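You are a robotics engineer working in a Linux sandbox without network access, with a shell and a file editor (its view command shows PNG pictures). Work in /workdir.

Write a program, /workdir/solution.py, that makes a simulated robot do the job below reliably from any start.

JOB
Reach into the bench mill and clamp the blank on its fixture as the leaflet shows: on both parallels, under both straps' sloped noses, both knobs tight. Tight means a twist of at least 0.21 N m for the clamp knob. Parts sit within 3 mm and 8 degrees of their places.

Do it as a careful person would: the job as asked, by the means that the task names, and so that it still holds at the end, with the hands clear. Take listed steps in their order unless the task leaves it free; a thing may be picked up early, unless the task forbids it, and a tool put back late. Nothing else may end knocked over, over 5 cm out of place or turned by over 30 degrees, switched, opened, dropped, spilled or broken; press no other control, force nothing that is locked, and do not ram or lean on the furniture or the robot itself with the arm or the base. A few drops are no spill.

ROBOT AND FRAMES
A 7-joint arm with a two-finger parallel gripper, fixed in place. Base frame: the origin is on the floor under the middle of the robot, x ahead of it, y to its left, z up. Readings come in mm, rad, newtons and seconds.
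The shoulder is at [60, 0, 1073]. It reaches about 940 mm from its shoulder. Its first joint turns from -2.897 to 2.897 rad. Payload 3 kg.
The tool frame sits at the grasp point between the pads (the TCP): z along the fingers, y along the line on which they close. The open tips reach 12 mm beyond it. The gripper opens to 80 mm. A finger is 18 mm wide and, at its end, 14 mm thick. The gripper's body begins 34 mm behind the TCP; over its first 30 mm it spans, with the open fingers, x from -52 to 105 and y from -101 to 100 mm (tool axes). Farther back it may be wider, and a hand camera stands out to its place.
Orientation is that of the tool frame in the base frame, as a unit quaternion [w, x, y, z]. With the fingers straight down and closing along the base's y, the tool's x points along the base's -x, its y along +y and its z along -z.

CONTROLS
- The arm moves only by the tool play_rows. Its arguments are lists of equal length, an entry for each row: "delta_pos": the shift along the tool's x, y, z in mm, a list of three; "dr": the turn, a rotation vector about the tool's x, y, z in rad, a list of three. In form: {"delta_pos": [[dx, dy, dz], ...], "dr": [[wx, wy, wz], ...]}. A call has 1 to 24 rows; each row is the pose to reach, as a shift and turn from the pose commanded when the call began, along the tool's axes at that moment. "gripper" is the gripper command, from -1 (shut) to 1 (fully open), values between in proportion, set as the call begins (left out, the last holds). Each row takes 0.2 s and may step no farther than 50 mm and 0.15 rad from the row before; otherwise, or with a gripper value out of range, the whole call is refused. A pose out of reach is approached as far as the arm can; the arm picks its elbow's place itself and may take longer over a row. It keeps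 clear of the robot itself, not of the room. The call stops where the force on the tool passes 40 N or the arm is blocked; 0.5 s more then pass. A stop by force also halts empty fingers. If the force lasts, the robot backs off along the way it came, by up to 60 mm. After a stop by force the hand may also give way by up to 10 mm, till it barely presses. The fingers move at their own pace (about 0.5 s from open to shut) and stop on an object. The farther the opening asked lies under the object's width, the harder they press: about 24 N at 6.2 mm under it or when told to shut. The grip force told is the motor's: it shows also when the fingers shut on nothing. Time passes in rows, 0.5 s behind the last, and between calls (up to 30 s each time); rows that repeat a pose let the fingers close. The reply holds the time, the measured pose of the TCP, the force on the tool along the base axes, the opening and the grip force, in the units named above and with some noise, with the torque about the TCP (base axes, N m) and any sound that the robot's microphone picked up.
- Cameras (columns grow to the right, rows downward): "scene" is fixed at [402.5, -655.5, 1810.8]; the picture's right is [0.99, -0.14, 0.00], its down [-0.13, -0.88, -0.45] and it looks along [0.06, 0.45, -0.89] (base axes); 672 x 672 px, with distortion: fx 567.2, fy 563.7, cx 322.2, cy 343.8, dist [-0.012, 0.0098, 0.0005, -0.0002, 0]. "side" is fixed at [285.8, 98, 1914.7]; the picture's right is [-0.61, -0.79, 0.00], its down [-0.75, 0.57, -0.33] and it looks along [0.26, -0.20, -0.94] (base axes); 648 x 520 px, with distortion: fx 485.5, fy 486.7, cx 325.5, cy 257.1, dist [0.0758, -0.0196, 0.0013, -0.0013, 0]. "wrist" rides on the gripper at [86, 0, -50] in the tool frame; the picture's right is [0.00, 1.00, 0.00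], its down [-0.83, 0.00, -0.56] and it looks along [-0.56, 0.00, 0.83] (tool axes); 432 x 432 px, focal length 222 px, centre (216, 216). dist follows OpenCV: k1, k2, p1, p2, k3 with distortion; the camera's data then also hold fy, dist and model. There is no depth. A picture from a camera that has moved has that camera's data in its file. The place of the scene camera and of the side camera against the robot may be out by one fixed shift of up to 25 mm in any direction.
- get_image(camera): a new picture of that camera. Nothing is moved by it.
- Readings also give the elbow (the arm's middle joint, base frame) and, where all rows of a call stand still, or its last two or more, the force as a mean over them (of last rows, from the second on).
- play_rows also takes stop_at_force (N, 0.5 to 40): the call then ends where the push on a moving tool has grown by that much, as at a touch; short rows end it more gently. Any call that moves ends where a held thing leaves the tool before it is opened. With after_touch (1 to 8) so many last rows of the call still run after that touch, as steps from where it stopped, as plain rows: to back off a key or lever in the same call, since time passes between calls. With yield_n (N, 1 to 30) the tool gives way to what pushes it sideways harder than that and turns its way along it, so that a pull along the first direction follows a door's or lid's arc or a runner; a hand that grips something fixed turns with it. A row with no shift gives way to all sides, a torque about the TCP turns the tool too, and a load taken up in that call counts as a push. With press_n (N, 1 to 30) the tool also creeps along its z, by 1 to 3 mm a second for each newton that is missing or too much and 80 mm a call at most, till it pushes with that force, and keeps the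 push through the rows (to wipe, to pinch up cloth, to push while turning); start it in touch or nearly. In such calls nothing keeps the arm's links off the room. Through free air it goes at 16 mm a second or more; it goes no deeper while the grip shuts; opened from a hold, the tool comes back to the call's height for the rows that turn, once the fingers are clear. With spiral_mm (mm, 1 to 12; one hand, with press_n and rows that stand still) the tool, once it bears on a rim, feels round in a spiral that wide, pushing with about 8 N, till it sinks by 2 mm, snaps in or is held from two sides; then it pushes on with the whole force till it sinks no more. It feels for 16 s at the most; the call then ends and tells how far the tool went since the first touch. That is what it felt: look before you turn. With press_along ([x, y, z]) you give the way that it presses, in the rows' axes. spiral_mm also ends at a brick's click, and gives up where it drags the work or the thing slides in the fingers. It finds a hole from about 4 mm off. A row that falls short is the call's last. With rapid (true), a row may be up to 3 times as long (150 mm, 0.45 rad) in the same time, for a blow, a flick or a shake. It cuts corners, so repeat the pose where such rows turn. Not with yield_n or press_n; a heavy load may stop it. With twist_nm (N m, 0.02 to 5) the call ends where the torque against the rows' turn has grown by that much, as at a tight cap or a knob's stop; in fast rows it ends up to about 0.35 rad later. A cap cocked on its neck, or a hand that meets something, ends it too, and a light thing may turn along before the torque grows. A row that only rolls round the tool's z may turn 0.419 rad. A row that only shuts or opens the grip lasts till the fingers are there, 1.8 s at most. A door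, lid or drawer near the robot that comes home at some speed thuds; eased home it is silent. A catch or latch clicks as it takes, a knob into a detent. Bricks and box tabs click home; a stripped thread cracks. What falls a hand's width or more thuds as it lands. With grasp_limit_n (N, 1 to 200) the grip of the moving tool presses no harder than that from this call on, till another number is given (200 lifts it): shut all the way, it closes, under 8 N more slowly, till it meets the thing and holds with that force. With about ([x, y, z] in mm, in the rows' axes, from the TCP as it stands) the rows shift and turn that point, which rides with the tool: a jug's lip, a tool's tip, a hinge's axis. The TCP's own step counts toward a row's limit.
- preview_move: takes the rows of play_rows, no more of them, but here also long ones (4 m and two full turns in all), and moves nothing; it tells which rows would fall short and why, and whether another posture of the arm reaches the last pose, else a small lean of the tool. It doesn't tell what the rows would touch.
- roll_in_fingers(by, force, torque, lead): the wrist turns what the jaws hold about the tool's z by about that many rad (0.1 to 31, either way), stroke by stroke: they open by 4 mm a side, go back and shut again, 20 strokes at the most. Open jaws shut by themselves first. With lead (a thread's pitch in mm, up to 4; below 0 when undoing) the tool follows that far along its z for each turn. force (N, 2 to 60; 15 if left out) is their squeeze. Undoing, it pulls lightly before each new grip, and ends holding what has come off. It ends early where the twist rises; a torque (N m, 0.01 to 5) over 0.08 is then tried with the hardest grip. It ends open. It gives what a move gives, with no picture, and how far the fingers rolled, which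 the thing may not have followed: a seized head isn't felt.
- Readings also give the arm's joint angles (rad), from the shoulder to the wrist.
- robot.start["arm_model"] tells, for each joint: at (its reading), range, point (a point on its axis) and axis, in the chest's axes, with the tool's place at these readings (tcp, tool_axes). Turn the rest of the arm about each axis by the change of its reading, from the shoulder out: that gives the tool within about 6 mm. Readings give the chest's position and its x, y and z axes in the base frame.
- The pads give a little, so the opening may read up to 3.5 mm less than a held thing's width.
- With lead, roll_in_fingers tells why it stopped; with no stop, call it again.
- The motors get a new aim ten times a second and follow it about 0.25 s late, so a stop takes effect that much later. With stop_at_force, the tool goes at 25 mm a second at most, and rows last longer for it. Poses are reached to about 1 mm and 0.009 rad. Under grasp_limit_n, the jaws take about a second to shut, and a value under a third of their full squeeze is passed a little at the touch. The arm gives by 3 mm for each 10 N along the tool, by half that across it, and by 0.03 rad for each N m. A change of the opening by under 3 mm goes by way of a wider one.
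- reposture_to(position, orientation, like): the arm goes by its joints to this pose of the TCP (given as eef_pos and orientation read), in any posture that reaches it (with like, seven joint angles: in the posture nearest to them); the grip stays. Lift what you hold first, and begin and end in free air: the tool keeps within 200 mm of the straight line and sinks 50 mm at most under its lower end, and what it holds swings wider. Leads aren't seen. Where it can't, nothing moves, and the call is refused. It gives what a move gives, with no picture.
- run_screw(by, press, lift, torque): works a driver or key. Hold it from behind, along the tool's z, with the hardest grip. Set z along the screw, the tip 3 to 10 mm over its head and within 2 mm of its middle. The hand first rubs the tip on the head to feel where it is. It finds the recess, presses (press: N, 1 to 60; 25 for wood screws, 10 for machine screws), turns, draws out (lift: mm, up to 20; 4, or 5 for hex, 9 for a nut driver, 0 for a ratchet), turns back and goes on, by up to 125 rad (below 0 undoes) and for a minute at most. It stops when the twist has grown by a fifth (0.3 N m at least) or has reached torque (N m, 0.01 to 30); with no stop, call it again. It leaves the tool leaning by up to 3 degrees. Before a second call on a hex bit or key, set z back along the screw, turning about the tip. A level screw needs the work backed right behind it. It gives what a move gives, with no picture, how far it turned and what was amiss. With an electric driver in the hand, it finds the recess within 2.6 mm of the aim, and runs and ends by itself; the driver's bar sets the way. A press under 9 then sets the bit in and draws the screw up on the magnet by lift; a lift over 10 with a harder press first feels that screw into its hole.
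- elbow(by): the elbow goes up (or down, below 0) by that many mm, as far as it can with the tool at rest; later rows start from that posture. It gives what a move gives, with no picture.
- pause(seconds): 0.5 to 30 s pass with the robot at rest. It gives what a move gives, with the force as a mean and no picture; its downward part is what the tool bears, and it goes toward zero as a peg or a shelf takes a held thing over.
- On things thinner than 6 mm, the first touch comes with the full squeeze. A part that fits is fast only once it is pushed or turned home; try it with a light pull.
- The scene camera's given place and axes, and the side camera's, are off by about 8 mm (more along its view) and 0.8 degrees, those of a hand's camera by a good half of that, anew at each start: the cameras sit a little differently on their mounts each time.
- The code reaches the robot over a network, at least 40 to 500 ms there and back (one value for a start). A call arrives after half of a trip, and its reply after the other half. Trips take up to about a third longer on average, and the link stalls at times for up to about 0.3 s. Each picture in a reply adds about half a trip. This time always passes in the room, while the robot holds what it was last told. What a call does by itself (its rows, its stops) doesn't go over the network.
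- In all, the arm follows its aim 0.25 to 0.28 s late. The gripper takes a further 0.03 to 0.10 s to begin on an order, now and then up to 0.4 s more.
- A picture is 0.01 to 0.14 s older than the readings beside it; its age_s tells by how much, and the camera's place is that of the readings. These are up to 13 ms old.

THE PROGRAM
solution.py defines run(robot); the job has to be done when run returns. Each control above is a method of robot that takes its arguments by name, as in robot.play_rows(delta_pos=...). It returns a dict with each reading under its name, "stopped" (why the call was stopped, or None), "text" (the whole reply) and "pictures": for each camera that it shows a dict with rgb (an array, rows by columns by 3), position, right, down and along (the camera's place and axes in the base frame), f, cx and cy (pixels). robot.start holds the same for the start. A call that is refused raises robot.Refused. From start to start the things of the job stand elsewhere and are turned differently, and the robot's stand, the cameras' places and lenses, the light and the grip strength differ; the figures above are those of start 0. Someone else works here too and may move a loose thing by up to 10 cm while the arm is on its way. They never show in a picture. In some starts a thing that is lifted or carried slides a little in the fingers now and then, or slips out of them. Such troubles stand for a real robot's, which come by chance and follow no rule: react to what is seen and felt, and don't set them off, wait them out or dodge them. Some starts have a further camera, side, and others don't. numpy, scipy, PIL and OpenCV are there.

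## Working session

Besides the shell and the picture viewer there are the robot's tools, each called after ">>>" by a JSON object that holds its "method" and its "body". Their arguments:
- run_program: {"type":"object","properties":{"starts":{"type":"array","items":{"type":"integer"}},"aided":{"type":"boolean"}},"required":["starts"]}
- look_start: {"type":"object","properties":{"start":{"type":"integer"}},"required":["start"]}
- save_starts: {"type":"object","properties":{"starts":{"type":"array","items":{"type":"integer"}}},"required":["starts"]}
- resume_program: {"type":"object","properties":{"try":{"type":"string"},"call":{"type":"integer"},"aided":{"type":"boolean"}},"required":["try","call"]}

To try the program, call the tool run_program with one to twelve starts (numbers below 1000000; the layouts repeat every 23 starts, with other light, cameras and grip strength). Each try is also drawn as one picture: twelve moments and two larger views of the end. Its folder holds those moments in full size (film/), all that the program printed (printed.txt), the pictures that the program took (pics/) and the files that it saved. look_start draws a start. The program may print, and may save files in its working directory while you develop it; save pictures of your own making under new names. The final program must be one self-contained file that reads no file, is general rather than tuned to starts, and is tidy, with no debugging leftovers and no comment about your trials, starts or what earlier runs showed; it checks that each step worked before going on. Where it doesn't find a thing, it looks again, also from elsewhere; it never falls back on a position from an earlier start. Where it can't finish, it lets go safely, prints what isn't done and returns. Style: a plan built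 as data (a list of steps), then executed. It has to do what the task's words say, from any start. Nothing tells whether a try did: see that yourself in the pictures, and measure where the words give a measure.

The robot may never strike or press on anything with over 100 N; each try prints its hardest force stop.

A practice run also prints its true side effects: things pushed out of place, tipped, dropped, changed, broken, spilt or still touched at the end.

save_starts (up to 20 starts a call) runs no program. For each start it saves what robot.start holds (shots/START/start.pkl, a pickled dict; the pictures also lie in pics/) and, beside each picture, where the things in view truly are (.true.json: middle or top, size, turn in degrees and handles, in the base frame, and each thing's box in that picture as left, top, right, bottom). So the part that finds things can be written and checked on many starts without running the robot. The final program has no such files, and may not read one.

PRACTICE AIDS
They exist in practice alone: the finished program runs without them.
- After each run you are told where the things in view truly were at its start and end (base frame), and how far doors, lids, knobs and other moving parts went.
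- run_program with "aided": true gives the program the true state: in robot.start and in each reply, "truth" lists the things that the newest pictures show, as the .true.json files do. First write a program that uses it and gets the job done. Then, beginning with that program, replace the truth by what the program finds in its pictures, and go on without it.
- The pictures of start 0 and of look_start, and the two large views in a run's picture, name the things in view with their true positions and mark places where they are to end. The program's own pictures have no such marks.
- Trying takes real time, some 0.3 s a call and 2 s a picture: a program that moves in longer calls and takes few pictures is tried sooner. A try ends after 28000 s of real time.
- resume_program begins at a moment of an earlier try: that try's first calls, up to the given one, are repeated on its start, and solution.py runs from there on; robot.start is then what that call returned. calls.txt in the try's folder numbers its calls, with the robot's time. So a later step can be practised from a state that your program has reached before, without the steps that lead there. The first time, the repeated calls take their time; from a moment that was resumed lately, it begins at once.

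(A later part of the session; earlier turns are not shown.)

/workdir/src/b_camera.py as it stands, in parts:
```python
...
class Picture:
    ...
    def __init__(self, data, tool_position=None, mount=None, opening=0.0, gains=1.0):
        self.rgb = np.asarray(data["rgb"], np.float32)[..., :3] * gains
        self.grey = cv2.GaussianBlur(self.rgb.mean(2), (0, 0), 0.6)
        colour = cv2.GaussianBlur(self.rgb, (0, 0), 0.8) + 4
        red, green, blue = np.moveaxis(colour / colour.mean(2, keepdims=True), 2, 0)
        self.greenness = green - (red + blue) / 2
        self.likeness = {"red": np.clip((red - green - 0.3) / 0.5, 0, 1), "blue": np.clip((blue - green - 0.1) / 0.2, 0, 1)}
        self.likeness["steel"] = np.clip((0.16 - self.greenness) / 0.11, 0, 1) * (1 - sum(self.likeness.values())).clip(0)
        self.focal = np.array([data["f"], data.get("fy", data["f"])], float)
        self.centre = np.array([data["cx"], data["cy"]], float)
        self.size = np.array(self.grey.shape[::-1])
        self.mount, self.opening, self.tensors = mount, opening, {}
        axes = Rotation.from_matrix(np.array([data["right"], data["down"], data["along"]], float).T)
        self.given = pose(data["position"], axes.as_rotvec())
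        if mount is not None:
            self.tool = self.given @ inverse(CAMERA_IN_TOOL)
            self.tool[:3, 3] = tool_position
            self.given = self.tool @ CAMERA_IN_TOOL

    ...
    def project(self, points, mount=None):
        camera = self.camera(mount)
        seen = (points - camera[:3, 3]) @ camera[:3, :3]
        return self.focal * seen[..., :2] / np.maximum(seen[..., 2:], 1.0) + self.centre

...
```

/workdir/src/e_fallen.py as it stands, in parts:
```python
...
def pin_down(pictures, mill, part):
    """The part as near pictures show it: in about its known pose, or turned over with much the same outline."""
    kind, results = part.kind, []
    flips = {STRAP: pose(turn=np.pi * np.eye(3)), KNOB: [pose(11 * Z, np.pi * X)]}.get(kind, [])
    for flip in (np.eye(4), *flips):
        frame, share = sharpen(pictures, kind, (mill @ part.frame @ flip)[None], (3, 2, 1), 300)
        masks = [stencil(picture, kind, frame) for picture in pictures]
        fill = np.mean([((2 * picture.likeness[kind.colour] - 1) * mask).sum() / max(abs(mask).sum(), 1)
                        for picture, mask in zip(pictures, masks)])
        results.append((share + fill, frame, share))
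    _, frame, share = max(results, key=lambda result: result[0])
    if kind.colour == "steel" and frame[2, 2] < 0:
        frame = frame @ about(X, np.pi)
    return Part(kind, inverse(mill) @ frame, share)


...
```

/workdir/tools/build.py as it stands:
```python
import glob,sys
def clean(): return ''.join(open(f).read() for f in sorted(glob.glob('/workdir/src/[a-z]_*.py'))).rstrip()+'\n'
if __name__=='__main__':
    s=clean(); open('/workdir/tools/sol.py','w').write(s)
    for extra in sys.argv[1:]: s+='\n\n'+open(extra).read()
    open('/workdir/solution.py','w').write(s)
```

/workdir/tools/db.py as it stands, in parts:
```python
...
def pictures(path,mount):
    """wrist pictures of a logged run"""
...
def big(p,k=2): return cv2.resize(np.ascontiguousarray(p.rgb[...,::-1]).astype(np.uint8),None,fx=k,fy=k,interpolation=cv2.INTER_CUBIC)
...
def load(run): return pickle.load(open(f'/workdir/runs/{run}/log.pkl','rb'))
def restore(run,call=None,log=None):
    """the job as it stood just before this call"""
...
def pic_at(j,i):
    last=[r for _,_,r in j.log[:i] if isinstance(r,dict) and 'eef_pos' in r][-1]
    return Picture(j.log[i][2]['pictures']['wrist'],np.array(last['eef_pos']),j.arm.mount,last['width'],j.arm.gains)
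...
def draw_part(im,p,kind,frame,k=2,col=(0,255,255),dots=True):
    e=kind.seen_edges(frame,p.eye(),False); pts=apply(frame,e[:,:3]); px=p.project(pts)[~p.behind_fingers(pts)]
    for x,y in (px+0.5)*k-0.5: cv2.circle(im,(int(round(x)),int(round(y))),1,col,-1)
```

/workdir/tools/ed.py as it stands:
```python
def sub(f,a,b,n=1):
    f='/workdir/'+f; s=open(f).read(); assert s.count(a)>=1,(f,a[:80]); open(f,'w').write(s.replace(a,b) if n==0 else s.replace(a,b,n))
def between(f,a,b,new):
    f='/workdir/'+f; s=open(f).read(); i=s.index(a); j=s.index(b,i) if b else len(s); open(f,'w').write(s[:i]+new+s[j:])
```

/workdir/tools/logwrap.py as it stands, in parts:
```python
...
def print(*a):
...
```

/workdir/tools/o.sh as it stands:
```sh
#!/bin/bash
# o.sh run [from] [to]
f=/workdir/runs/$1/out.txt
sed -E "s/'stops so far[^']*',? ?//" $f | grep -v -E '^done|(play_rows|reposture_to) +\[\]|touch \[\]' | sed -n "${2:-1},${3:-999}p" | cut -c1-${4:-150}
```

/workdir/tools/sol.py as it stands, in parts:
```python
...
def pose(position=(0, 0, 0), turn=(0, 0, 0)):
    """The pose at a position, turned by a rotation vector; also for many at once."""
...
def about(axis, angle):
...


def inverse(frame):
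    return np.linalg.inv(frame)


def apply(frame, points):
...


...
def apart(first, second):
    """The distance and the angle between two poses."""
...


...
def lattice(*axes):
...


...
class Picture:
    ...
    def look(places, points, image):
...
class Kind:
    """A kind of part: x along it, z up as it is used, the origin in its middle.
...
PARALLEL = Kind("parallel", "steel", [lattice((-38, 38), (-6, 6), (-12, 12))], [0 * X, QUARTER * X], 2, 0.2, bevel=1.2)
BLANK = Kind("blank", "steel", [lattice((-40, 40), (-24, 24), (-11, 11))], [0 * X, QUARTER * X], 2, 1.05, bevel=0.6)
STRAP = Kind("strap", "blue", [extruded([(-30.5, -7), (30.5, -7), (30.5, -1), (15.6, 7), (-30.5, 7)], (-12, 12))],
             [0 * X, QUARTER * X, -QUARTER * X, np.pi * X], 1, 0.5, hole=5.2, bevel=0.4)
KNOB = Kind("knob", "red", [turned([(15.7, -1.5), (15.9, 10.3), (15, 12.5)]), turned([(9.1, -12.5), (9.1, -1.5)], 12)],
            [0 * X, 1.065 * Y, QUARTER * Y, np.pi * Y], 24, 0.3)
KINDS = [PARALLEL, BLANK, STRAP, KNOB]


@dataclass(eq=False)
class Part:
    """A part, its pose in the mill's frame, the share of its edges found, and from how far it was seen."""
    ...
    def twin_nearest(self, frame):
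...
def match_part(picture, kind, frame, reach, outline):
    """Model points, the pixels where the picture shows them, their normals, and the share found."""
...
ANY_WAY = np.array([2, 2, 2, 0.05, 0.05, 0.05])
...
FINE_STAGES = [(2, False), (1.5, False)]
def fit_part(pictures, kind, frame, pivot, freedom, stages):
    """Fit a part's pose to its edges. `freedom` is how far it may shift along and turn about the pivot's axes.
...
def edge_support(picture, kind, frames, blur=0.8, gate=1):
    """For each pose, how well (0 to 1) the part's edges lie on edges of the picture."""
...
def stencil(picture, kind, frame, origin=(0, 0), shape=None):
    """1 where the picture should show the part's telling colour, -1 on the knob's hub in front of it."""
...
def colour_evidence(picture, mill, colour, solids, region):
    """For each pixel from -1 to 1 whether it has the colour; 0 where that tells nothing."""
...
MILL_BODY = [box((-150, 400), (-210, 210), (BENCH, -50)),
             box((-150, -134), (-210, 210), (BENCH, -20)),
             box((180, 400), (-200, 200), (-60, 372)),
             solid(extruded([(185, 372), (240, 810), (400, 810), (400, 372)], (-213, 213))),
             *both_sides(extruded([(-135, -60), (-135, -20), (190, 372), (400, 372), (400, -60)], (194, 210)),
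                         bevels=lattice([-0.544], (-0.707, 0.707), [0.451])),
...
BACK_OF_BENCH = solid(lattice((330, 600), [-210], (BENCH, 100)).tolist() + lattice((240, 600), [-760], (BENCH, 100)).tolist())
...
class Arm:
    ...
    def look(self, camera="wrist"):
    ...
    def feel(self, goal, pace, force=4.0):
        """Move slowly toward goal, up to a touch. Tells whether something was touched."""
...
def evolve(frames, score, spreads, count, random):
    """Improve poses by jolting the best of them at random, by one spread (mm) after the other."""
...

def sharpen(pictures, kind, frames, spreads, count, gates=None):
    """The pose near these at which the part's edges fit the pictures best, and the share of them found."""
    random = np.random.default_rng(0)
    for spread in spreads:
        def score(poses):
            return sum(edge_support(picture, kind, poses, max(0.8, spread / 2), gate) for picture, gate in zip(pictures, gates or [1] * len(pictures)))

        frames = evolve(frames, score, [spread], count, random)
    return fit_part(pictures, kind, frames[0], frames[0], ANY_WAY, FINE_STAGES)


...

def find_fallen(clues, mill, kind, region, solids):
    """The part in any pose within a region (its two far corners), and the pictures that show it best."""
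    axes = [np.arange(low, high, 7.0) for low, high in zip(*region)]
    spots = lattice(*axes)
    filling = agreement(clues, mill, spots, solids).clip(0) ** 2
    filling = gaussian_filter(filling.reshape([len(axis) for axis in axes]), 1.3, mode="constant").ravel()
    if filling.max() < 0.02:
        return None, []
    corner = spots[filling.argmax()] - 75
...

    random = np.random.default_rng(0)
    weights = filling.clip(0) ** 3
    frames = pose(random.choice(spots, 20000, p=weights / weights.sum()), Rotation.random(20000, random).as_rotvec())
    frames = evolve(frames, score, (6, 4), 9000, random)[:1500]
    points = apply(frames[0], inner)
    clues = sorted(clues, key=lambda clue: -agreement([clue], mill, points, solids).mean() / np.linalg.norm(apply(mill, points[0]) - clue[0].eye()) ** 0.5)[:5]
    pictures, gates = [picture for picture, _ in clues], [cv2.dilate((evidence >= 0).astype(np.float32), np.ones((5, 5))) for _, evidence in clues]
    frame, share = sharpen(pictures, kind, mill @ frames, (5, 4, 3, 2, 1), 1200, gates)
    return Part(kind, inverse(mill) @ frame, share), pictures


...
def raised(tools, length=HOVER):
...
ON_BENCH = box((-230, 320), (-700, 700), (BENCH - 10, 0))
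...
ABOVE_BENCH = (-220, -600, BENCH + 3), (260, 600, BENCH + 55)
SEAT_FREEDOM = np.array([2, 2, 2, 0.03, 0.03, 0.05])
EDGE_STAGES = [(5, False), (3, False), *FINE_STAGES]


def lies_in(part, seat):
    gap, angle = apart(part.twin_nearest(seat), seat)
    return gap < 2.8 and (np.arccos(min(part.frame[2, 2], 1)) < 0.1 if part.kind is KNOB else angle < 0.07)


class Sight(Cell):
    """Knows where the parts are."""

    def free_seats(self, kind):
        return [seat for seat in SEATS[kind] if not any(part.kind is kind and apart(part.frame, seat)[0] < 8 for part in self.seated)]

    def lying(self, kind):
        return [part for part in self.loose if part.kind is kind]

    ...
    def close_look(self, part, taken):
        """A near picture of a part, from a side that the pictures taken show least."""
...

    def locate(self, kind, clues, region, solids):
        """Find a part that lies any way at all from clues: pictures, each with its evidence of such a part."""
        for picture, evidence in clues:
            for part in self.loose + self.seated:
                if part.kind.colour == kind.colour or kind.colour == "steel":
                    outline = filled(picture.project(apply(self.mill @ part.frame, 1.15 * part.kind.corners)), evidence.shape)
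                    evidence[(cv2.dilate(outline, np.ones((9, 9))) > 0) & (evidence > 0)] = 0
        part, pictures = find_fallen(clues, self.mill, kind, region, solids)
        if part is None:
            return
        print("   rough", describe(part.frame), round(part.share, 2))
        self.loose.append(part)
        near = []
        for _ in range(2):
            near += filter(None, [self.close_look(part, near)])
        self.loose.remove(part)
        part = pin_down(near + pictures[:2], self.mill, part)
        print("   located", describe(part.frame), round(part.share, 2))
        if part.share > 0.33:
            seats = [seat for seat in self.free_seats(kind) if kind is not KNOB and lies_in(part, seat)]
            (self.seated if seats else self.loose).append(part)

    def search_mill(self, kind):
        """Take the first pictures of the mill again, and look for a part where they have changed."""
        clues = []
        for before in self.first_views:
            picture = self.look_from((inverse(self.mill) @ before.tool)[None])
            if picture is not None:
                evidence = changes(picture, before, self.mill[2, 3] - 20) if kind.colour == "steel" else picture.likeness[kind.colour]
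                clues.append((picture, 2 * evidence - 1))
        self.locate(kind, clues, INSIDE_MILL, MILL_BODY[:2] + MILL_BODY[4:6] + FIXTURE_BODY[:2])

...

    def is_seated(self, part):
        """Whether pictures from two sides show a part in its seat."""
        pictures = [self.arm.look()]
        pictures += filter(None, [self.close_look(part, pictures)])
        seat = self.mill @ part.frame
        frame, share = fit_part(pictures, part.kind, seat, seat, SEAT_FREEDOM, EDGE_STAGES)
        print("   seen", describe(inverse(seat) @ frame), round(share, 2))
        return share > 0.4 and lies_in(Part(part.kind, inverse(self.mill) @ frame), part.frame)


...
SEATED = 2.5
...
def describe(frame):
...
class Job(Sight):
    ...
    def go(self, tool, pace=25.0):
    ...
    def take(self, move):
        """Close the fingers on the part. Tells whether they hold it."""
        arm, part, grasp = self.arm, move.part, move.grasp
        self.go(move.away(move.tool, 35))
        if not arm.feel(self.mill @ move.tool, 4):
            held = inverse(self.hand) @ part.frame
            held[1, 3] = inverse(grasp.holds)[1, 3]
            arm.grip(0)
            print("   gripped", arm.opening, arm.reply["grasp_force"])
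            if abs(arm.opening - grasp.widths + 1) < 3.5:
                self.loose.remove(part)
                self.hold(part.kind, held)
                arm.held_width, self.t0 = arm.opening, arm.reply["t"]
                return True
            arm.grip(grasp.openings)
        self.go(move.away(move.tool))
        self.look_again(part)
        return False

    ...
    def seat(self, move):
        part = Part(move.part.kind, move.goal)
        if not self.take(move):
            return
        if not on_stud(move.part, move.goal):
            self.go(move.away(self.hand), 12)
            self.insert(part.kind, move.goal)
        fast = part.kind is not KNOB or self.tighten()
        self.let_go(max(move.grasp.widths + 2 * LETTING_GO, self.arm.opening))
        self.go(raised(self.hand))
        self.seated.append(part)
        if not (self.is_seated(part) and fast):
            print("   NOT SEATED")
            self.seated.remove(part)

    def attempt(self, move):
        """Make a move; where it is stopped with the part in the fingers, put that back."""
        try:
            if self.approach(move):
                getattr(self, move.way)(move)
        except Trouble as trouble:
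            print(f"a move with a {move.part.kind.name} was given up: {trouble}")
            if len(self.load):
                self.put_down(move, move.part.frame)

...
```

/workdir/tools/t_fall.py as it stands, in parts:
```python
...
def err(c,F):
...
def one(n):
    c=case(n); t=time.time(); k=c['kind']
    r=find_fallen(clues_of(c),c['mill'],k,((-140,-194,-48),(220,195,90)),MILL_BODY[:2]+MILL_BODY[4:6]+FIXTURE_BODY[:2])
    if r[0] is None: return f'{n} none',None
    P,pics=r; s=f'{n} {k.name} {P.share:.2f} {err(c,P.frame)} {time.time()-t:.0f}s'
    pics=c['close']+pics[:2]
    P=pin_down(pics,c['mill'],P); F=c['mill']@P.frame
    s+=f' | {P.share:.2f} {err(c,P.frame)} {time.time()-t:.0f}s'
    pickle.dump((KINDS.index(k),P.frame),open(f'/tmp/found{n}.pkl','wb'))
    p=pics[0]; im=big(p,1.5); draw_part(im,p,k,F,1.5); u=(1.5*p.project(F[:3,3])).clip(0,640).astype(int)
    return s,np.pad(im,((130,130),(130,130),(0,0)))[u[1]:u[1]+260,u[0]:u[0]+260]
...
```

```bash
cd /workdir/tools; export OMP_NUM_THREADS=1; ./o.sh 017_start57 | grep -E "touched|lowered|spiral|rolled" | cut -c1-70 | head -14; cat > /tmp/a.py <<'E'
from db import *
ims=[]
for run,i,c,col in (('017_start54',303,(-187,-195,-87),'red'),('017_start54',533,(-54,-319,-87),'red'),('017_start54',541,(-54,-319,-87),'red'),('017_start54',201,(-41,253,-94),'steel'),('017_start62',120,(-171,362,-94),'steel')):
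    j=restore(run,i); p=pic_at(j,i); e=colour_evidence(p,j.mill,col,MILL_BODY+[BACK_OF_BENCH,j.leaflet],ON_BENCH)
    u=p.project(apply(j.mill,c)).astype(int); print(p.rgb[u[1],u[0]].round())
    cr=lambda im:cv2.resize(np.pad(im,((70,70),(70,70),(0,0)))[u[1]:u[1]+140,u[0]:u[0]+140].clip(0,255).astype(np.uint8),(280,280))
    ims.append(np.vstack([cr(p.rgb[...,::-1]),cr(np.repeat(127*(1+e[...,None]),3,2))]))
cv2.imwrite('../view/a.png',np.hstack(ims))
E
PYTHONPATH=$PYTHONPATH:. timeout 300 python3 /tmp/a.py
```

```text
   lowered [ 0.8 -0.1  6.2] [-0.1 -0.1 -0.1] [0.2, 0.6, -1.4]
   spiral [0.5 0.8 1. ] [-0.9 -0.4  0.4] [0.9, -0.2, -2.1]
   touched [ 1.1 -1.6  2. ] [ 0.  -0.  -0.1]
   lowered [ 0.2  0.3 -0.6] [0.  0.1 0.1] [-0.5, -0.3, -2.0]
   touched [-1.1  0.4  1.8] [-0.1 -0.1  0.1]
   lowered [ 0.2 -0.4  0.1] [0.3 0.2 0.2] [-0.1, 0.7, -2.0]
   lowered [-0.7  0.3 20.8] [-0.1  0.   0. ] [0.0, 0.9, 0.2]
   spiral [ 2.2  0.4 -0.7] [ 0.3 -0.1  0.1] [0.0, 1.3, -1.4]
   touched [-0.6 -0.2  2.2] [ 0.1 -0.2  0.1]
   lowered [-0.3 -0.1 -0.1] [0.1 0.1 0. ] [-0.8, -0.1, 0.0]
   lowered [-0.5  0.   7.3] [ 0.1  0.  -0.2] [0.0, 0.6, 0.3]
   #219 roll_in_fingers  ['fingers rolled: 18.675', 'strokes: 7']
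   rolled [-0.2 62.  78.9] [-135.6 -118.3   -0.6] 48.4 [1.1, -0.3, 0.4
   #220 roll_in_fingers  ['fingers rolled: 15.708', 'strokes: 6']
[235. 137. 134.]
[236. 149. 149.]
[237. 131. 125.]
[182. 181. 186.]
[241. 241. 248.]
```

View /workdir/view/a.png

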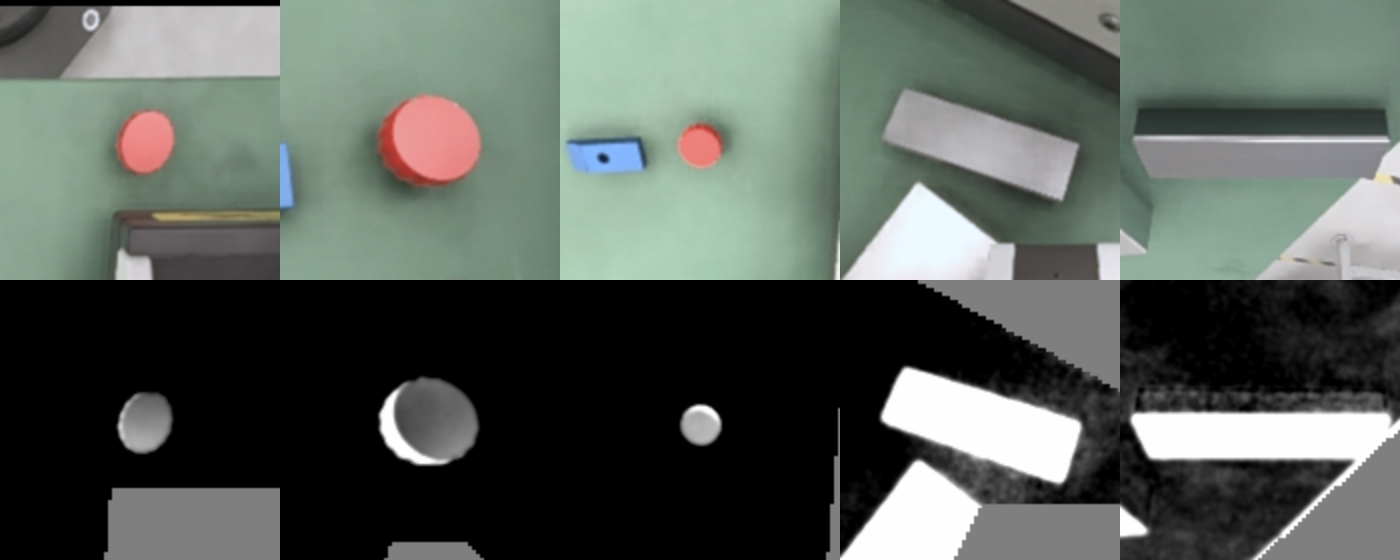

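```bash
cd /workdir; PYTHONPATH=$PYTHONPATH:tools python3 - <<'E'
from ed import *
sub('src/b_camera.py',"(red - green - 0.3) / 0.5","(red - green - 0.18) / 0.25")
sub('src/b_camera.py',"(blue - green - 0.1) / 0.2","(blue - green - 0.1) / 0.17")
E
python3 tools/build.py tools/logwrap.py; cd tools; export OMP_NUM_THREADS=1; cat > t_seen.py <<'E'
from db import *
import os
def seen_cases(pat):
    for d in sorted(glob.glob('/workdir/runs/'+pat)):
        run=os.path.basename(d); st=pickle.load(open(d+'/states.pkl','rb')); L=open(d+'/out.txt').read().split('\n'); j=restore(run)
        for n,l in enumerate(L):
            if l.startswith('   seen'):
                last=max(i for i in st if st[i]['line']<=n); I=[i for i in range(last+1) if j.log[i][0]=='get_image'][-2:]
                k,F,*_=st[last]['seated'][-1]
                yield run,j,I,Part(KINDS[k],F),l
if __name__=='__main__':
    ims=[]
    for run,j,I,part,l in seen_cases(sys.argv[1]):
        if part.kind is not PARALLEL or len(ims)>=10: continue
        for i in I:
            p=pic_at(j,i); im=big(p,2); im=(255*(im/255.)**.6).astype(np.uint8); F=j.mill@part.frame
            pts,px,ac,sh=match_part(p,part.kind,F,1.5,False); draw_part(im,p,part.kind,F,2,(0,0,255))
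            for x,y in (px+.5)*2-.5: cv2.circle(im,(int(round(x)),int(round(y))),1,(0,255,0),-1)
            u=(2*p.project(F[:3,3])).astype(int); ims.append(np.pad(im,((170,170),(170,170),(0,0)))[u[1]:u[1]+340,u[0]:u[0]+340])
    cv2.imwrite('../view/a.png',np.vstack([np.hstack(ims[0::2]),np.hstack(ims[1::2])]))
E
timeout 300 python3 t_seen.py '017*'
```

```text
(no output)
```

View /workdir/view/a.png

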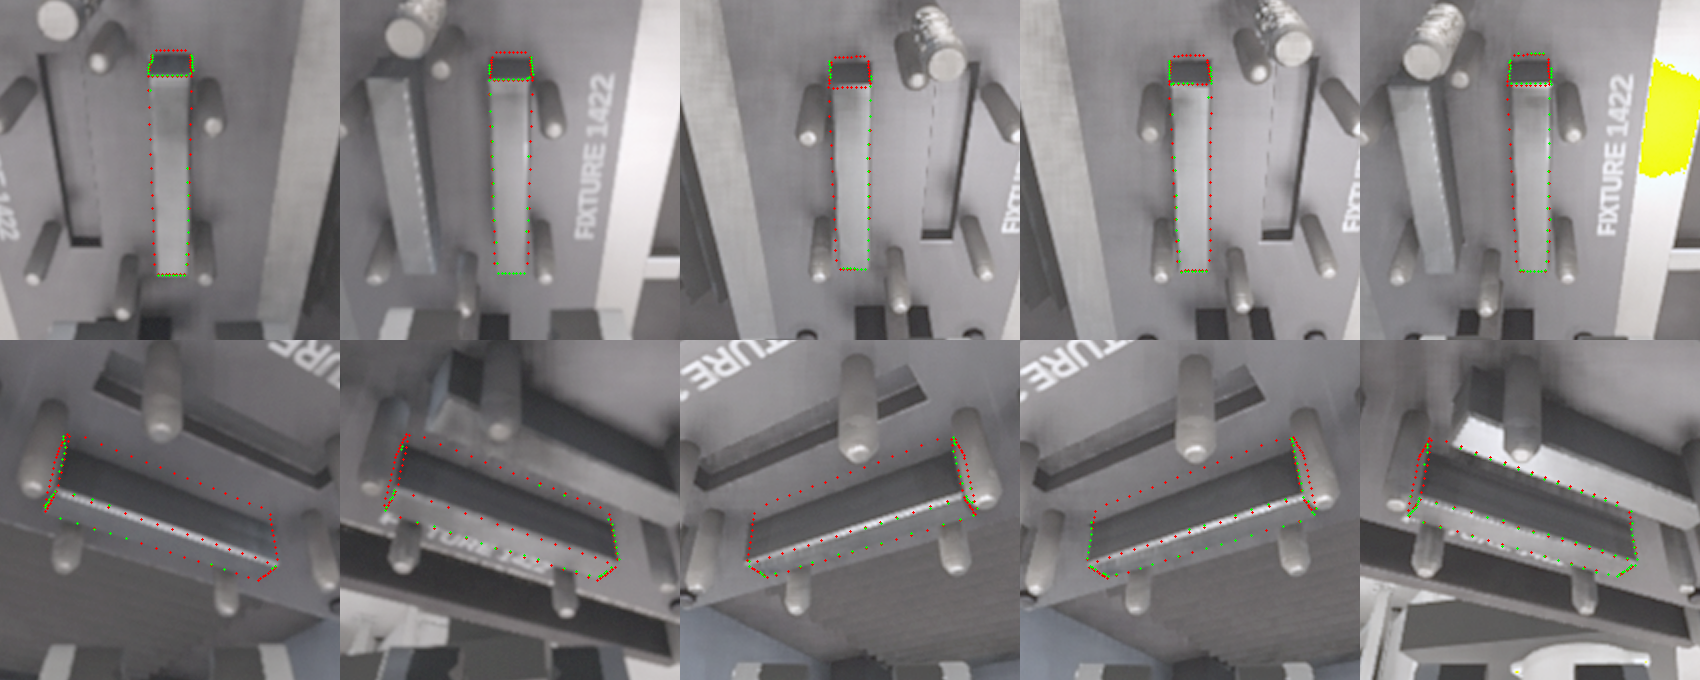

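```bash
cd /workdir; PYTHONPATH=$PYTHONPATH:tools python3 - <<'E'
from ed import *
sub('src/d_parts.py',"KINDS = [PARALLEL, BLANK, STRAP, KNOB]\n","""KINDS = [PARALLEL, BLANK, STRAP, KNOB]
PARALLEL_ABOVE_POCKET = Kind("parallel", "steel", [lattice((-38, 38), (-6, 6), (-5.5, 12))], [], 2, 0, bevel=0.6)
""")
f='src/h_sight.py'
between(f,'    def is_seated',None,'''    def is_seated(self, part, pictures):
        """Whether pictures from two sides show a part in its seat."""
        seat, shape = self.mill @ part.frame, PARALLEL_ABOVE_POCKET if part.kind is PARALLEL else part.kind
        frame, share = fit_part(pictures, shape, seat, seat, SEAT_FREEDOM, EDGE_STAGES)
        print("   seen", describe(inverse(seat) @ frame), round(share, 2))
        return share > 0.4 and lies_in(Part(part.kind, frame), seat, 1)


''')
between(f,'def lies_in','class Sight','''def lies_in(part, seat, leeway):
    gap, angle = apart(part.twin_nearest(seat), seat)
    return gap < 2.8 * leeway and (part.upright if part.kind is KNOB else angle < 0.07 * leeway)


''')
sub(f,'''        if part.share > 0.33:
            seats = [seat for seat in self.free_seats(kind) if kind is not KNOB and lies_in(part, seat)]
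            (self.seated if seats else self.loose).append(part)
''','''        for seat in self.free_seats(kind):
            if kind is not KNOB and lies_in(part, seat, 2) and self.is_seated(Part(kind, seat), near + pictures[:2]):
                self.seated.append(Part(kind, seat))
                return
        if part.share > 0.33:
            self.loose.append(part)
''')
f='src/i_job.py'
sub(f,'''        if not (self.is_seated(part) and fast):''','''        pictures = [self.arm.look()]
        pictures += filter(None, [self.close_look(part, pictures)])
        if not (self.is_seated(part, pictures) and fast):''')
sub(f,'''        if not arm.feel(self.mill @ move.tool, 4):
            held''','''        if arm.feel(self.mill @ move.tool, 4):
            self.go(raised(self.hand, 1))
        if apart(self.hand, move.tool)[0] < 4.5:
            held''')
E
python3 tools/build.py tools/logwrap.py; cd tools; export OMP_NUM_THREADS=1; cat > /tmp/a.py <<'E'
from t_seen import *
import sol
res=[]; sol.print=lambda *a:res.append(a[1:])
for run,j,I,part,l in seen_cases('017*'):
    P=[pic_at(j,i) for i in I]; res.clear(); ok=j.is_seated(part,P); s=f'{run[-2:]} {part.kind.name[:3]} {ok} {res[0][0]} {res[0][1]} | '
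    for D in (pose(-6*Z),pose(4*X),pose(4*Y),pose(-3*Z,0.1*Y),pose(-3*Z,0.2*X),pose(turn=.12*Z),pose(14*Y)):
        ok=j.is_seated(Part(part.kind,part.frame@D),P); s+=f'{"YES" if ok else ""}{res[-1][1]:.2f} '
    print(s)
E
PYTHONPATH=$PYTHONPATH:. timeout 300 python3 /tmp/a.py
```

```text
46 par True [-0.2 -0.3 -0.7] [-1.6  0.2 -0.2] 0.58 | 0.37 YES0.43 0.56 0.55 0.53 0.55 0.31 
46 par True [ 0.1  0.2 -1. ] [ 1.8 -0.3 -0. ] 0.66 | 0.34 0.38 0.30 0.62 0.51 0.64 0.21 
46 bla True [-0.6  0.7 -0.1] [ 1.1 -0.1  0.3] 0.73 | 0.71 0.43 0.74 0.66 0.50 0.68 0.30 
46 str True [ 0.6  0.9 -0.4] [0.9 0.1 0.6] 0.76 | YES0.43 0.76 0.75 YES0.62 YES0.57 0.75 0.21 
46 str True [ 0.   1.  -0.2] [1.7 0.3 0.6] 0.77 | 0.41 0.74 0.77 0.74 0.70 0.77 0.22 
46 kno True [0.2 0.2 0.3] [-0.7 -0.9  0. ] 0.68 | 0.61 0.68 0.66 0.51 0.34 YES0.61 0.09 
46 kno True [ 0.  -0.1 -0.1] [ 0.  -0.2 -0.1] 0.68 | 0.63 0.66 0.65 0.55 0.39 YES0.61 0.16 
54 par True [-0.3 -0.1 -0.8] [-1.8 -0.  -0.7] 0.53 | 0.35 0.30 0.56 0.51 YES0.43 0.48 YES0.41 
54 par True [ 0.1 -0.  -0.4] [-1.7 -0.5  0.3] 0.63 | 0.32 YES0.44 0.62 0.54 0.51 0.62 0.37 
54 par True [-0.1  1.1 -0.7] [ 0.7 -0.1  0.7] 0.67 | 0.35 0.66 0.64 YES0.44 0.32 0.60 0.40 
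54 bla True [ 0.6 -0.4 -0.5] [ 0.6 -0.1  0.4] 0.8 | 0.79 0.80 0.44 0.80 0.52 0.80 0.36 
54 str True [ 1.3  1.1 -0.2] [ 1.  -0.1  0.7] 0.9 | 0.29 0.90 0.90 YES0.61 0.58 0.90 0.24 
54 str True [ 1.3  0.1 -0.4] [ 1.1  0.1 -0.8] 0.8 | YES0.44 YES0.80 0.80 0.72 0.59 0.80 0.19 
54 kno True [-0.   0.5  0.1] [-0.  -0.9  0. ] 0.77 | 0.68 0.77 0.77 0.55 0.42 YES0.79 0.14 
54 kno True [-0.2  0.1  0.3] [-0.2 -0.5 -0.2] 0.74 | 0.73 0.71 0.75 0.60 0.40 YES0.75 0.12 
57 par True [-0.5  0.1 -1.2] [ 1.4 -0.3  0. ] 0.42 | 0.47 0.44 0.50 YES0.42 0.48 0.47 0.38 
57 par True [ 0.3  0.2 -1.2] [-0.8 -0.5 -0.3] 0.48 | 0.62 YES0.46 0.35 YES0.56 0.42 0.35 YES0.41 
57 bla True [ 0.9 -0.5 -1.4] [0.8 0.  0.3] 0.78 | 0.81 0.78 YES0.42 0.77 0.68 0.81 0.32 
57 str True [ 1.1  0.4 -1. ] [ 0.6  0.6 -0.2] 0.77 | 0.60 0.78 0.74 0.73 0.64 0.77 0.26 
57 str True [ 0.5 -0.1 -1.1] [0.7 0.1 0. ] 0.83 | 0.81 0.82 0.35 0.81 0.76 0.82 0.21 
57 kno True [-0.2  0.1 -0.8] [ 0.4 -0.1  0.1] 0.71 | 0.69 0.71 0.71 YES0.62 YES0.45 YES0.76 0.09 
57 kno True [-0.  -0.1 -0.4] [ 0.1 -0.  -0.2] 0.67 | 0.69 0.72 0.68 YES0.64 YES0.45 YES0.67 0.28 
62 par True [ 0.4 -0.2 -0.5] [ 0.1 -0.1  0.2] 0.68 | 0.64 0.71 0.43 0.70 0.53 0.69 0.23 
62 par True [-0.2 -0.8 -0.6] [-1.7  0.4 -1. ] 0.65 | YES0.45 0.35 0.59 YES0.50 0.44 0.65 0.33 
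62 bla True [-0.2  0.6  0. ] [-0.4 -0.2 -0. ] 0.71 | 0.71 YES0.57 0.67 0.72 0.51 0.74 0.38 
62 str True [-0.5  0.1  0.4] [ 0.5 -0.1 -0.1] 0.85 | 0.30 0.57 0.83 YES0.50 YES0.46 0.84 0.22 
62 str True [-0.4  0.5  0.3] [ 0.8 -0.2 -0.2] 0.81 | 0.40 0.67 0.81 0.71 0.65 0.80 0.20 
62 kno True [ 0.1 -0.4  0.7] [ 0.5 -0.6  0.3] 0.64 | 0.15 0.63 0.62 0.51 0.32 YES0.66 0.11 
62 kno True [-0.2 -0.2  0.4] [-0.4 -0.3  0. ] 0.68 | 0.36 0.65 0.68 0.65 0.38 YES0.69 0.19 
```

```bash
cd /workdir/tools; export OMP_NUM_THREADS=1; cat > /tmp/a.py <<'E'
from t_seen import *
def chk(P,kind,seat):
    shape=PARALLEL_ABOVE_POCKET if kind is PARALLEL else kind
    F,sh=sharpen(P,shape,seat[None],(5,4,3,2,1),400)
    sup=np.mean([edge_support(p,shape,F[None])[0] for p in P])
    return lies_in(Part(kind,F),seat,1),sh,sup,F
for run,j,I,part,l in seen_cases('017*'):
    if part.kind in(BLANK,KNOB) and run[-2:]!='57': continue
    P=[pic_at(j,i) for i in I]; seat=j.mill@part.frame
    ok,sh,sup,F=chk(P,part.kind,seat); s=f'{run[-2:]} {part.kind.name[:3]} {ok} {describe(inverse(seat)@F)} {sh:.2f} {sup:.2f}| '
    for D in (pose(-6*Z),pose(4*X),pose(4*Y),pose(-3*Z,0.1*Y),pose(-3*Z,0.2*X),pose(14*Y),pose(-30*Z)):
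        ok,sh,sup,F=chk(P,part.kind,seat@D); s+=f'{"YES" if ok else ""}{sup:.2f} '
    print(s)
E
PYTHONPATH=$PYTHONPATH:. timeout 500 python3 /tmp/a.py
```

```text
46 par True [-0.1 -0.2 -0.6] [-2.8  0.2 -0.1] 0.57 0.62| 0.59 0.61 0.64 0.63 0.63 0.56 0.48 
46 par True [ 0.1  0.5 -1.2] [ 1.8 -0.1  0.3] 0.66 0.65| 0.65 0.66 0.64 0.65 0.66 0.61 0.48 
46 str True [ 0.6  0.9 -0.4] [1.1 0.1 0.5] 0.75 0.69| 0.69 0.69 0.68 0.69 0.69 0.68 0.35 
46 str True [-0.   1.  -0.2] [2.5 0.2 0.6] 0.76 0.69| 0.70 0.69 0.70 0.69 0.70 0.70 0.33 
54 par True [-0.5  0.4 -0.4] [-3.5 -0.3  0.2] 0.59 0.64| 0.64 0.63 0.63 0.63 0.64 0.60 0.44 
54 par True [ 0.2 -0.1 -0.4] [-2.3 -0.5  0.1] 0.66 0.66| 0.66 0.65 0.66 0.66 0.67 0.61 0.46 
54 par True [-0.2  0.7 -0.6] [-1.6 -0.1  0.3] 0.67 0.64| 0.64 0.63 0.63 0.63 0.63 0.63 0.50 
54 str True [ 1.3  1.2 -0.3] [ 1.3 -0.   0.8] 0.90 0.74| 0.74 0.74 0.74 0.74 0.74 0.74 0.34 
54 str True [ 1.3  0.2 -0.4] [ 1.2  0.1 -0.8] 0.80 0.71| 0.71 YES0.71 0.71 0.71 0.71 0.71 0.36 
57 par True [ 0.3 -0.6 -1.7] [1.6 0.4 0.3] 0.43 0.62| 0.60 0.62 0.60 0.59 0.61 0.59 0.44 
57 par True [-0.   0.2 -1.1] [-2.2 -0.9  0.1] 0.52 0.70| 0.70 0.72 0.70 YES0.68 0.72 0.70 0.61 
57 bla True [ 0.9 -0.4 -1.4] [0.9 0.  0.4] 0.81 0.80| 0.80 0.80 0.80 0.80 0.80 0.72 0.37 
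57 str True [ 1.1  0.4 -1. ] [ 0.9  0.6 -0.2] 0.78 0.74| 0.74 0.74 0.74 0.73 0.74 0.73 0.40 
57 str True [ 0.5 -0.1 -1.1] [0.7 0.1 0. ] 0.83 0.76| 0.76 0.76 0.76 0.76 0.76 0.77 0.39 
57 kno True [ 0.1  0.2 -0.8] [ 1.  -1.   7.1] 0.76 0.76| 0.74 0.77 0.78 YES0.75 YES0.77 0.76 0.43 
57 kno True [ 0.  -0.2 -0.4] [-0.3  0.1 -3.1] 0.69 0.78| 0.77 0.78 0.79 YES0.77 YES0.77 0.75 0.41 
62 par True [ 0.4 -0.2 -0.6] [ 0.1 -0.2  0.2] 0.69 0.69| 0.69 0.69 0.69 0.69 0.69 0.69 0.42 
62 par True [-0.3 -0.9 -0.6] [-2.1  0.5 -1.1] 0.66 0.65| 0.64 0.64 0.66 0.64 0.66 0.60 0.51 
62 str True [-0.5  0.1  0.4] [ 0.6 -0.1 -0.1] 0.84 0.72| 0.72 0.72 0.72 0.72 0.72 0.72 0.35 
62 str True [-0.4  0.5  0.3] [ 1.2 -0.2 -0.2] 0.81 0.74| 0.74 0.74 0.74 0.73 0.74 0.73 0.36 
```

```bash
cd /workdir; PYTHONPATH=$PYTHONPATH:tools python3 - <<'E'
from ed import *
f='src/e_fallen.py'
between(f,'def sharpen','def find_fallen','''def sharpen(pictures, kind, frames, count, gates):
    """The pose near these at which the part's edges fit the pictures best. Gates say which pixels count."""
    random = np.random.default_rng(0)
    for spread in (5, 4, 3, 2, 1):
        def score(poses):
            return sum(edge_support(picture, kind, poses, max(0.8, spread / 2), gate) for picture, gate in zip(pictures, gates))

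        frames = evolve(frames, score, [spread], count, random)
    return fit_part(pictures, kind, frames[0], frames[0], ANY_WAY, FINE_STAGES)[0]


LOOK_ALIKES = {PARALLEL: [(PARALLEL_ABOVE_POCKET, pose())], BLANK: [], KNOB: [(KNOB, pose(11 * Z, np.pi * X))],
               STRAP: [(STRAP, about(axis, np.pi)) for axis in (X, Y, Z)]}


def pin_down(pictures, mill, part):
    """The part as near pictures show it: in about its known pose, or turned over with much the same outline."""
    kind, results = part.kind, []
    start = mill @ part.frame @ about(X, np.pi * (kind.colour == "steel" and part.frame[2, 2] < 0))
    for shape, flip in [(kind, pose()), *LOOK_ALIKES[kind]]:
        frame = sharpen(pictures, shape, (start @ flip)[None], 400, [1] * len(pictures))
        support = np.mean([edge_support(picture, shape, frame[None]) for picture in pictures])
        masks = [stencil(picture, kind, frame) for picture in pictures]
        fill = np.mean([(picture.likeness[kind.colour] * mask).sum() / max(mask.clip(0).sum(), 1) for picture, mask in zip(pictures, masks)])
        results.append((support + fill * (kind is KNOB), Part(kind, inverse(mill) @ frame, support)))
    print("   alikes", [round(float(result[0]), 2) for result in results])
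    return max(results, key=lambda result: result[0])[1]


''')
sub(f,'''    frame, share = sharpen(pictures, kind, mill @ frames, (5, 4, 3, 2, 1), 1200, gates)
    return Part(kind, inverse(mill) @ frame, share), pictures''','''    return Part(kind, inverse(mill) @ sharpen(pictures, kind, mill @ frames, 1200, gates)), pictures''')
f='src/h_sight.py'
between(f,'def lies_in','class Sight','''def lies_in(part, seat):
    """Whether the ends of a part's axes are where the seat has them."""
    ends = np.diag(part.kind.half)[[2] if part.kind is KNOB else [0, 2]]
    ends = np.vstack([ends, -ends])
    return np.linalg.norm(apply(part.twin_nearest(seat), ends) - apply(seat, ends), axis=1).max() < 3.4


''')
between(f,'        if part is None:\n            return\n        print("   rough"','    def search_mill','''        if part is not None:
            print("   rough", describe(part.frame))
            self.inspect(part, [], pictures[:2], kind is not KNOB)

''')
between(f,'    def is_seated',None,'\n')
sub(f,'    def locate(self','''    def inspect(self, part, near, far=(), may_be_seated=True):
        """Look at a part from near, from two sides. Note it as seated, as lying where it is seen, or not at all."""
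        self.loose.append(part)
        for _ in range(2 - len(near)):
            near = near + list(filter(None, [self.close_look(part, near)]))
        self.loose.remove(part)
        before, part = part, pin_down([*near, *far], self.mill, part)
        print("   seen", describe(inverse(before.frame) @ part.frame), round(part.share, 2))
        seats = [seat for seat in self.free_seats(part.kind) if may_be_seated and lies_in(part, seat)]
        if part.share > CLEARLY_SEEN:
            (self.seated if seats else self.loose).append(part)
        if not seats: print("   NOT SEATED", describe(part.frame))

    def locate(self''')
sub(f,"SEAT_FREEDOM = np.array([2, 2, 2, 0.03, 0.03, 0.05])\n","CLEARLY_SEEN = 0.52\n")
f='src/i_job.py'
between(f,"        self.seated.append(part)\n        pictures","    def attempt",'''        self.inspect(part, [self.arm.look()], may_be_seated=fast)

''')
sub('tools/t_fall.py',"{P.share:.2f} {err(c,P.frame)} {time.time()-t:.0f}s'\n    pics","'\n    pics")
E
python3 tools/build.py tools/logwrap.py; cd tools; export OMP_NUM_THREADS=1; cat > /tmp/a.py <<'E'
from t_seen import *
import sol
sol.print=lambda *a:print(a[1],end=' ')
for run,j,I,part,l in seen_cases('017*'):
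    P=[pic_at(j,i) for i in I]; r=pin_down(P,j.mill,part)
    print(f'{run[-2:]} {part.kind.name[:3]} {lies_in(r,part.frame)} {describe(inverse(part.frame)@r.frame)} {r.share:.2f}')
E
PYTHONPATH=$PYTHONPATH:. timeout 500 python3 /tmp/a.py;  timeout 550 python3 t_fall.py "range(14)" | sed 's/np.float64//g' | grep -v alikes
```

```text
[0.56, 0.62] 46 par True [-0.1 -0.2 -0.6] [-2.8  0.2 -0.1] 0.62
[0.56, 0.65] 46 par True [ 0.1  0.5 -1.2] [ 1.8 -0.1  0.3] 0.65
[0.73] 46 bla True [-0.5  0.7 -0. ] [1.1 0.1 0.1] 0.73
[0.69, 0.57, 0.59, 0.58] 46 str True [ 0.6  0.9 -0.4] [1.1 0.1 0.5] 0.69
[0.69, 0.55, 0.57, 0.56] 46 str True [-0.   1.  -0.2] [2.5 0.2 0.6] 0.69
[1.71, 1.17] 46 kno True [ 0.6 -0.3  0.1] [-1.  -2.1 -8. ] 0.72
[1.73, 1.09] 46 kno True [ 0.  -0.3  0.1] [-0.8 -0.5  0.9] 0.75
[0.53, 0.64] 54 par True [-0.5  0.4 -0.4] [-3.5 -0.3  0.2] 0.64
[0.55, 0.66] 54 par True [ 0.2 -0.1 -0.4] [-2.3 -0.5  0.1] 0.66
[0.58, 0.64] 54 par True [-0.2  0.7 -0.6] [-1.6 -0.1  0.3] 0.64
[0.76] 54 bla True [ 0.7 -0.4 -0.5] [ 0.6 -0.2  0.4] 0.76
[0.74, 0.62, 0.59, 0.53] 54 str True [ 1.3  1.2 -0.3] [ 1.3 -0.   0.8] 0.74
[0.71, 0.58, 0.61, 0.55] 54 str True [ 1.3  0.2 -0.4] [ 1.2  0.1 -0.8] 0.71
[1.73, 1.23] 54 kno True [0.1 0.5 0.1] [ 0.  -1.4  4. ] 0.74
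[1.76, 1.16] 54 kno True [-0.1 -0.   0.2] [-0.3 -0.6  1.7] 0.78
[0.53, 0.62] 57 par True [ 0.3 -0.6 -1.7] [1.6 0.4 0.3] 0.62
[0.65, 0.7] 57 par True [-0.   0.2 -1.1] [-2.2 -0.9  0.1] 0.70
[0.8] 57 bla True [ 0.9 -0.4 -1.4] [0.9 0.  0.4] 0.80
[0.74, 0.62, 0.63, 0.59] 57 str True [ 1.1  0.4 -1. ] [ 0.9  0.6 -0.2] 0.74
[0.76, 0.61, 0.57, 0.56] 57 str True [ 0.5 -0.1 -1.1] [0.7 0.1 0. ] 0.76
[1.75, 1.21] 57 kno True [ 0.1  0.2 -0.8] [ 1.  -1.   7.1] 0.76
[1.77, 1.09] 57 kno True [ 0.  -0.2 -0.4] [-0.3  0.1 -3.1] 0.78
[0.6, 0.69] 62 par True [ 0.4 -0.2 -0.6] [ 0.1 -0.2  0.2] 0.69
[0.56, 0.65] 62 par True [-0.3 -0.9 -0.6] [-2.1  0.5 -1.1] 0.65
[0.74] 62 bla True [-0.2  0.5 -0. ] [-0.5 -0.3  0.3] 0.74
[0.72, 0.59, 0.61, 0.56] 62 str True [-0.5  0.1  0.4] [ 0.6 -0.1 -0.1] 0.72
[0.74, 0.61, 0.59, 0.56] 62 str True [-0.4  0.5  0.3] [ 1.2 -0.2 -0.2] 0.74
[1.7, 1.19] 62 kno True [ 0.1 -0.4  0.7] [ 0.5 -0.7  0.6] 0.72
[1.69, 1.17] 62 kno True [ 0.1 -0.1  0.4] [-0.2 -1.7  3.3] 0.72
0 parallel  | 0.70 (([-0.3, -0. , -0.2]), 1, 0.0, 0) 5s
1 parallel  | 0.69 (([-0.1,  0.5, -0.5]), 0, 0.0, 1) 5s
2 blank  | 0.68 (([ 0.7, -0.4, -0.6]), 44, 44.0, 1) 5s
3 strap  | 0.75 (([ 0. , -0. ,  0.3]), 30, 30.0, -1) 7s
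4 knob  | 0.75 (([0.1, 0. , 0.4]), 1, 0.0, -26) 5s
5 parallel  | 0.73 (([-0.6,  0.4, -0.1]), 3, 0.0, 0) 5s
6 blank  | 0.71 (([0.1, 0.2, 0.2]), 67, 67.0, 0) 5s
7 parallel  | 0.60 (([-0.6, -0.3, -0.8]), 86, 90.0, -1) 5s
8 strap  | 0.64 (([-0.9,  0.5, -0.9]), 8, 8.0, 0) 7s
9 knob  | 0.56 (([ 1. , -1. , -5.5]), 28, 61.0, -28) 4s
10 parallel  | 0.70 (([ 0.8, -0.1, -0.3]), 1, 0.0, 0) 5s
11 strap  | 0.67 (([-0.5,  0.3,  0.3]), 1, 0.0, 0) 7s
12 knob  | 0.72 (([ 0.2, -0.2, -9.5]), 2, 180.0, -77) 4s
13 parallel  | 0.63 (([ 0.2, -0.1, -0.5]), 1, 0.0, 0) 5s
```

```bash
cd /workdir; PYTHONPATH=$PYTHONPATH:tools python3 - <<'E'
from ed import *
f='src/e_fallen.py'
sub(f,"def sharpen(pictures, kind, frames, count, gates):","def sharpen(pictures, kind, frames, widest, count, gates):")
sub(f,"for spread in (5, 4, 3, 2, 1):","for spread in range(widest, 0, -1):")
sub(f,"mill @ frames, 1200, gates","mill @ frames, 5, 1200, gates")
sub(f,"""    for shape, flip in [(kind, pose()), *LOOK_ALIKES[kind]]:
        frame = sharpen(pictures, shape, (start @ flip)[None], 400, [1] * len(pictures))""","""    for (shape, flip), widest in itertools.product([(kind, pose()), *LOOK_ALIKES[kind]], (2, 5)):
        frame = sharpen(pictures, shape, (start @ flip)[None], widest, 300, [1] * len(pictures))""")
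sub(f,"(picture.likeness[kind.colour] * mask).sum() / max(mask.clip(0).sum(), 1) for picture, mask in zip(pictures, masks)])","((2 * picture.likeness[kind.colour] - 1) * mask).sum() / max(abs(mask).sum(), 1)\n                        for picture, mask in zip(pictures, masks)])")
E
python3 tools/build.py tools/logwrap.py; cd tools; export OMP_NUM_THREADS=1; timeout 550 python3 t_fall.py "[4,9,12,8,7]" | sed 's/np.float64//g'
```

```text
4 knob  | 0.75 (([0. , 0.1, 0.4]), 1, 0.0, -27) 5s
9 knob  | 0.57 (([ 1.1, -1.8, -5.3]), 32, 61.0, -26) 4s
12 knob  | 0.75 (([ 0. , -0.2,  1.4]), 176, 180.0, -82) 4s
8 strap  | 0.64 (([-0.8,  0.6, -0.9]), 8, 8.0, 0) 7s
   alikes [1.74, 1.74, 1.07, 1.05]
   alikes [0.64, 0.64, 0.61, 0.6, 0.6, 0.6, 0.53, 0.57]
7 parallel  | 0.60 (([-0.6,  0.2, -0.5]), 86, 90.0, 0) 5s
```

View /workdir/view/a.png

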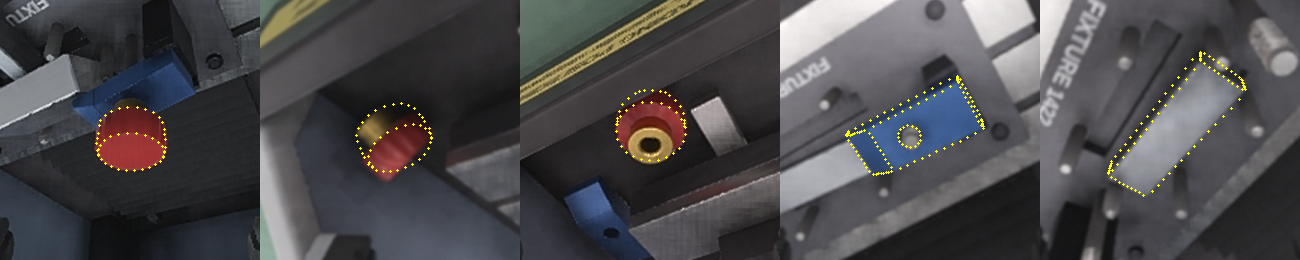

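```bash
cd /workdir; PYTHONPATH=$PYTHONPATH:tools python3 - <<'E'
from ed import *
between('src/b_camera.py','        self.likeness = {"red"','        self.likeness["steel"]','''        self.likeness = {"red": np.clip((red - 1.7 * green + 0.7 * blue - 0.15) / 0.25, 0, 1),
                         "blue": np.clip((blue - green - 0.1) / 0.17, 0, 1)}
''')
E
python3 tools/build.py tools/logwrap.py; cd tools; export OMP_NUM_THREADS=1; timeout 550 python3 t_fall.py "[4,9,12,3,11]" | sed 's/np.float64//g'| grep -v alikes;  timeout 560 python3 t_det.py '017*'
```

```text
4 knob  | 0.76 (([0.1, 0.1, 0.4]), 1, 0.0, 47) 5s
9 knob  | 0.65 (([ 1.,  0., -0.]), 61, 61.0, 72) 4s
12 knob  | 0.73 (([-0.1,  0.2,  1.6]), 178, 180.0, 55) 4s
3 strap  | 0.75 (([ 0. , -0. ,  0.3]), 30, 30.0, -1) 7s
11 strap  | 0.67 (([-0.5,  0.3,  0.3]), 1, 0.0, 0) 7s
017_start46: [BAD#32 s [  17. -267.] d2 t0/0 dy-179 s0.59] n38 err 0.7
017_start54: [MISS#138 p [142. 226.]] [MISS#201 p [-41. 253.]] [BAD#355 s [  58. -429.] d2 t180/0 dy1 s0.59] n149 err 1.1
017_start57: n29 err 2.9
017_start62: [MISS#120 p [-171.  362.]] [BAD#162 b [-105.  410.] d432 t0/0 dy-61 s0.60] [BAD#169 b [-119.  354.] d384 t0/0 dy-62 s0.81] [BAD#173 b [-119.  353.] d383 t0/0 dy-61 s0.59] n41 err 0.8
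```

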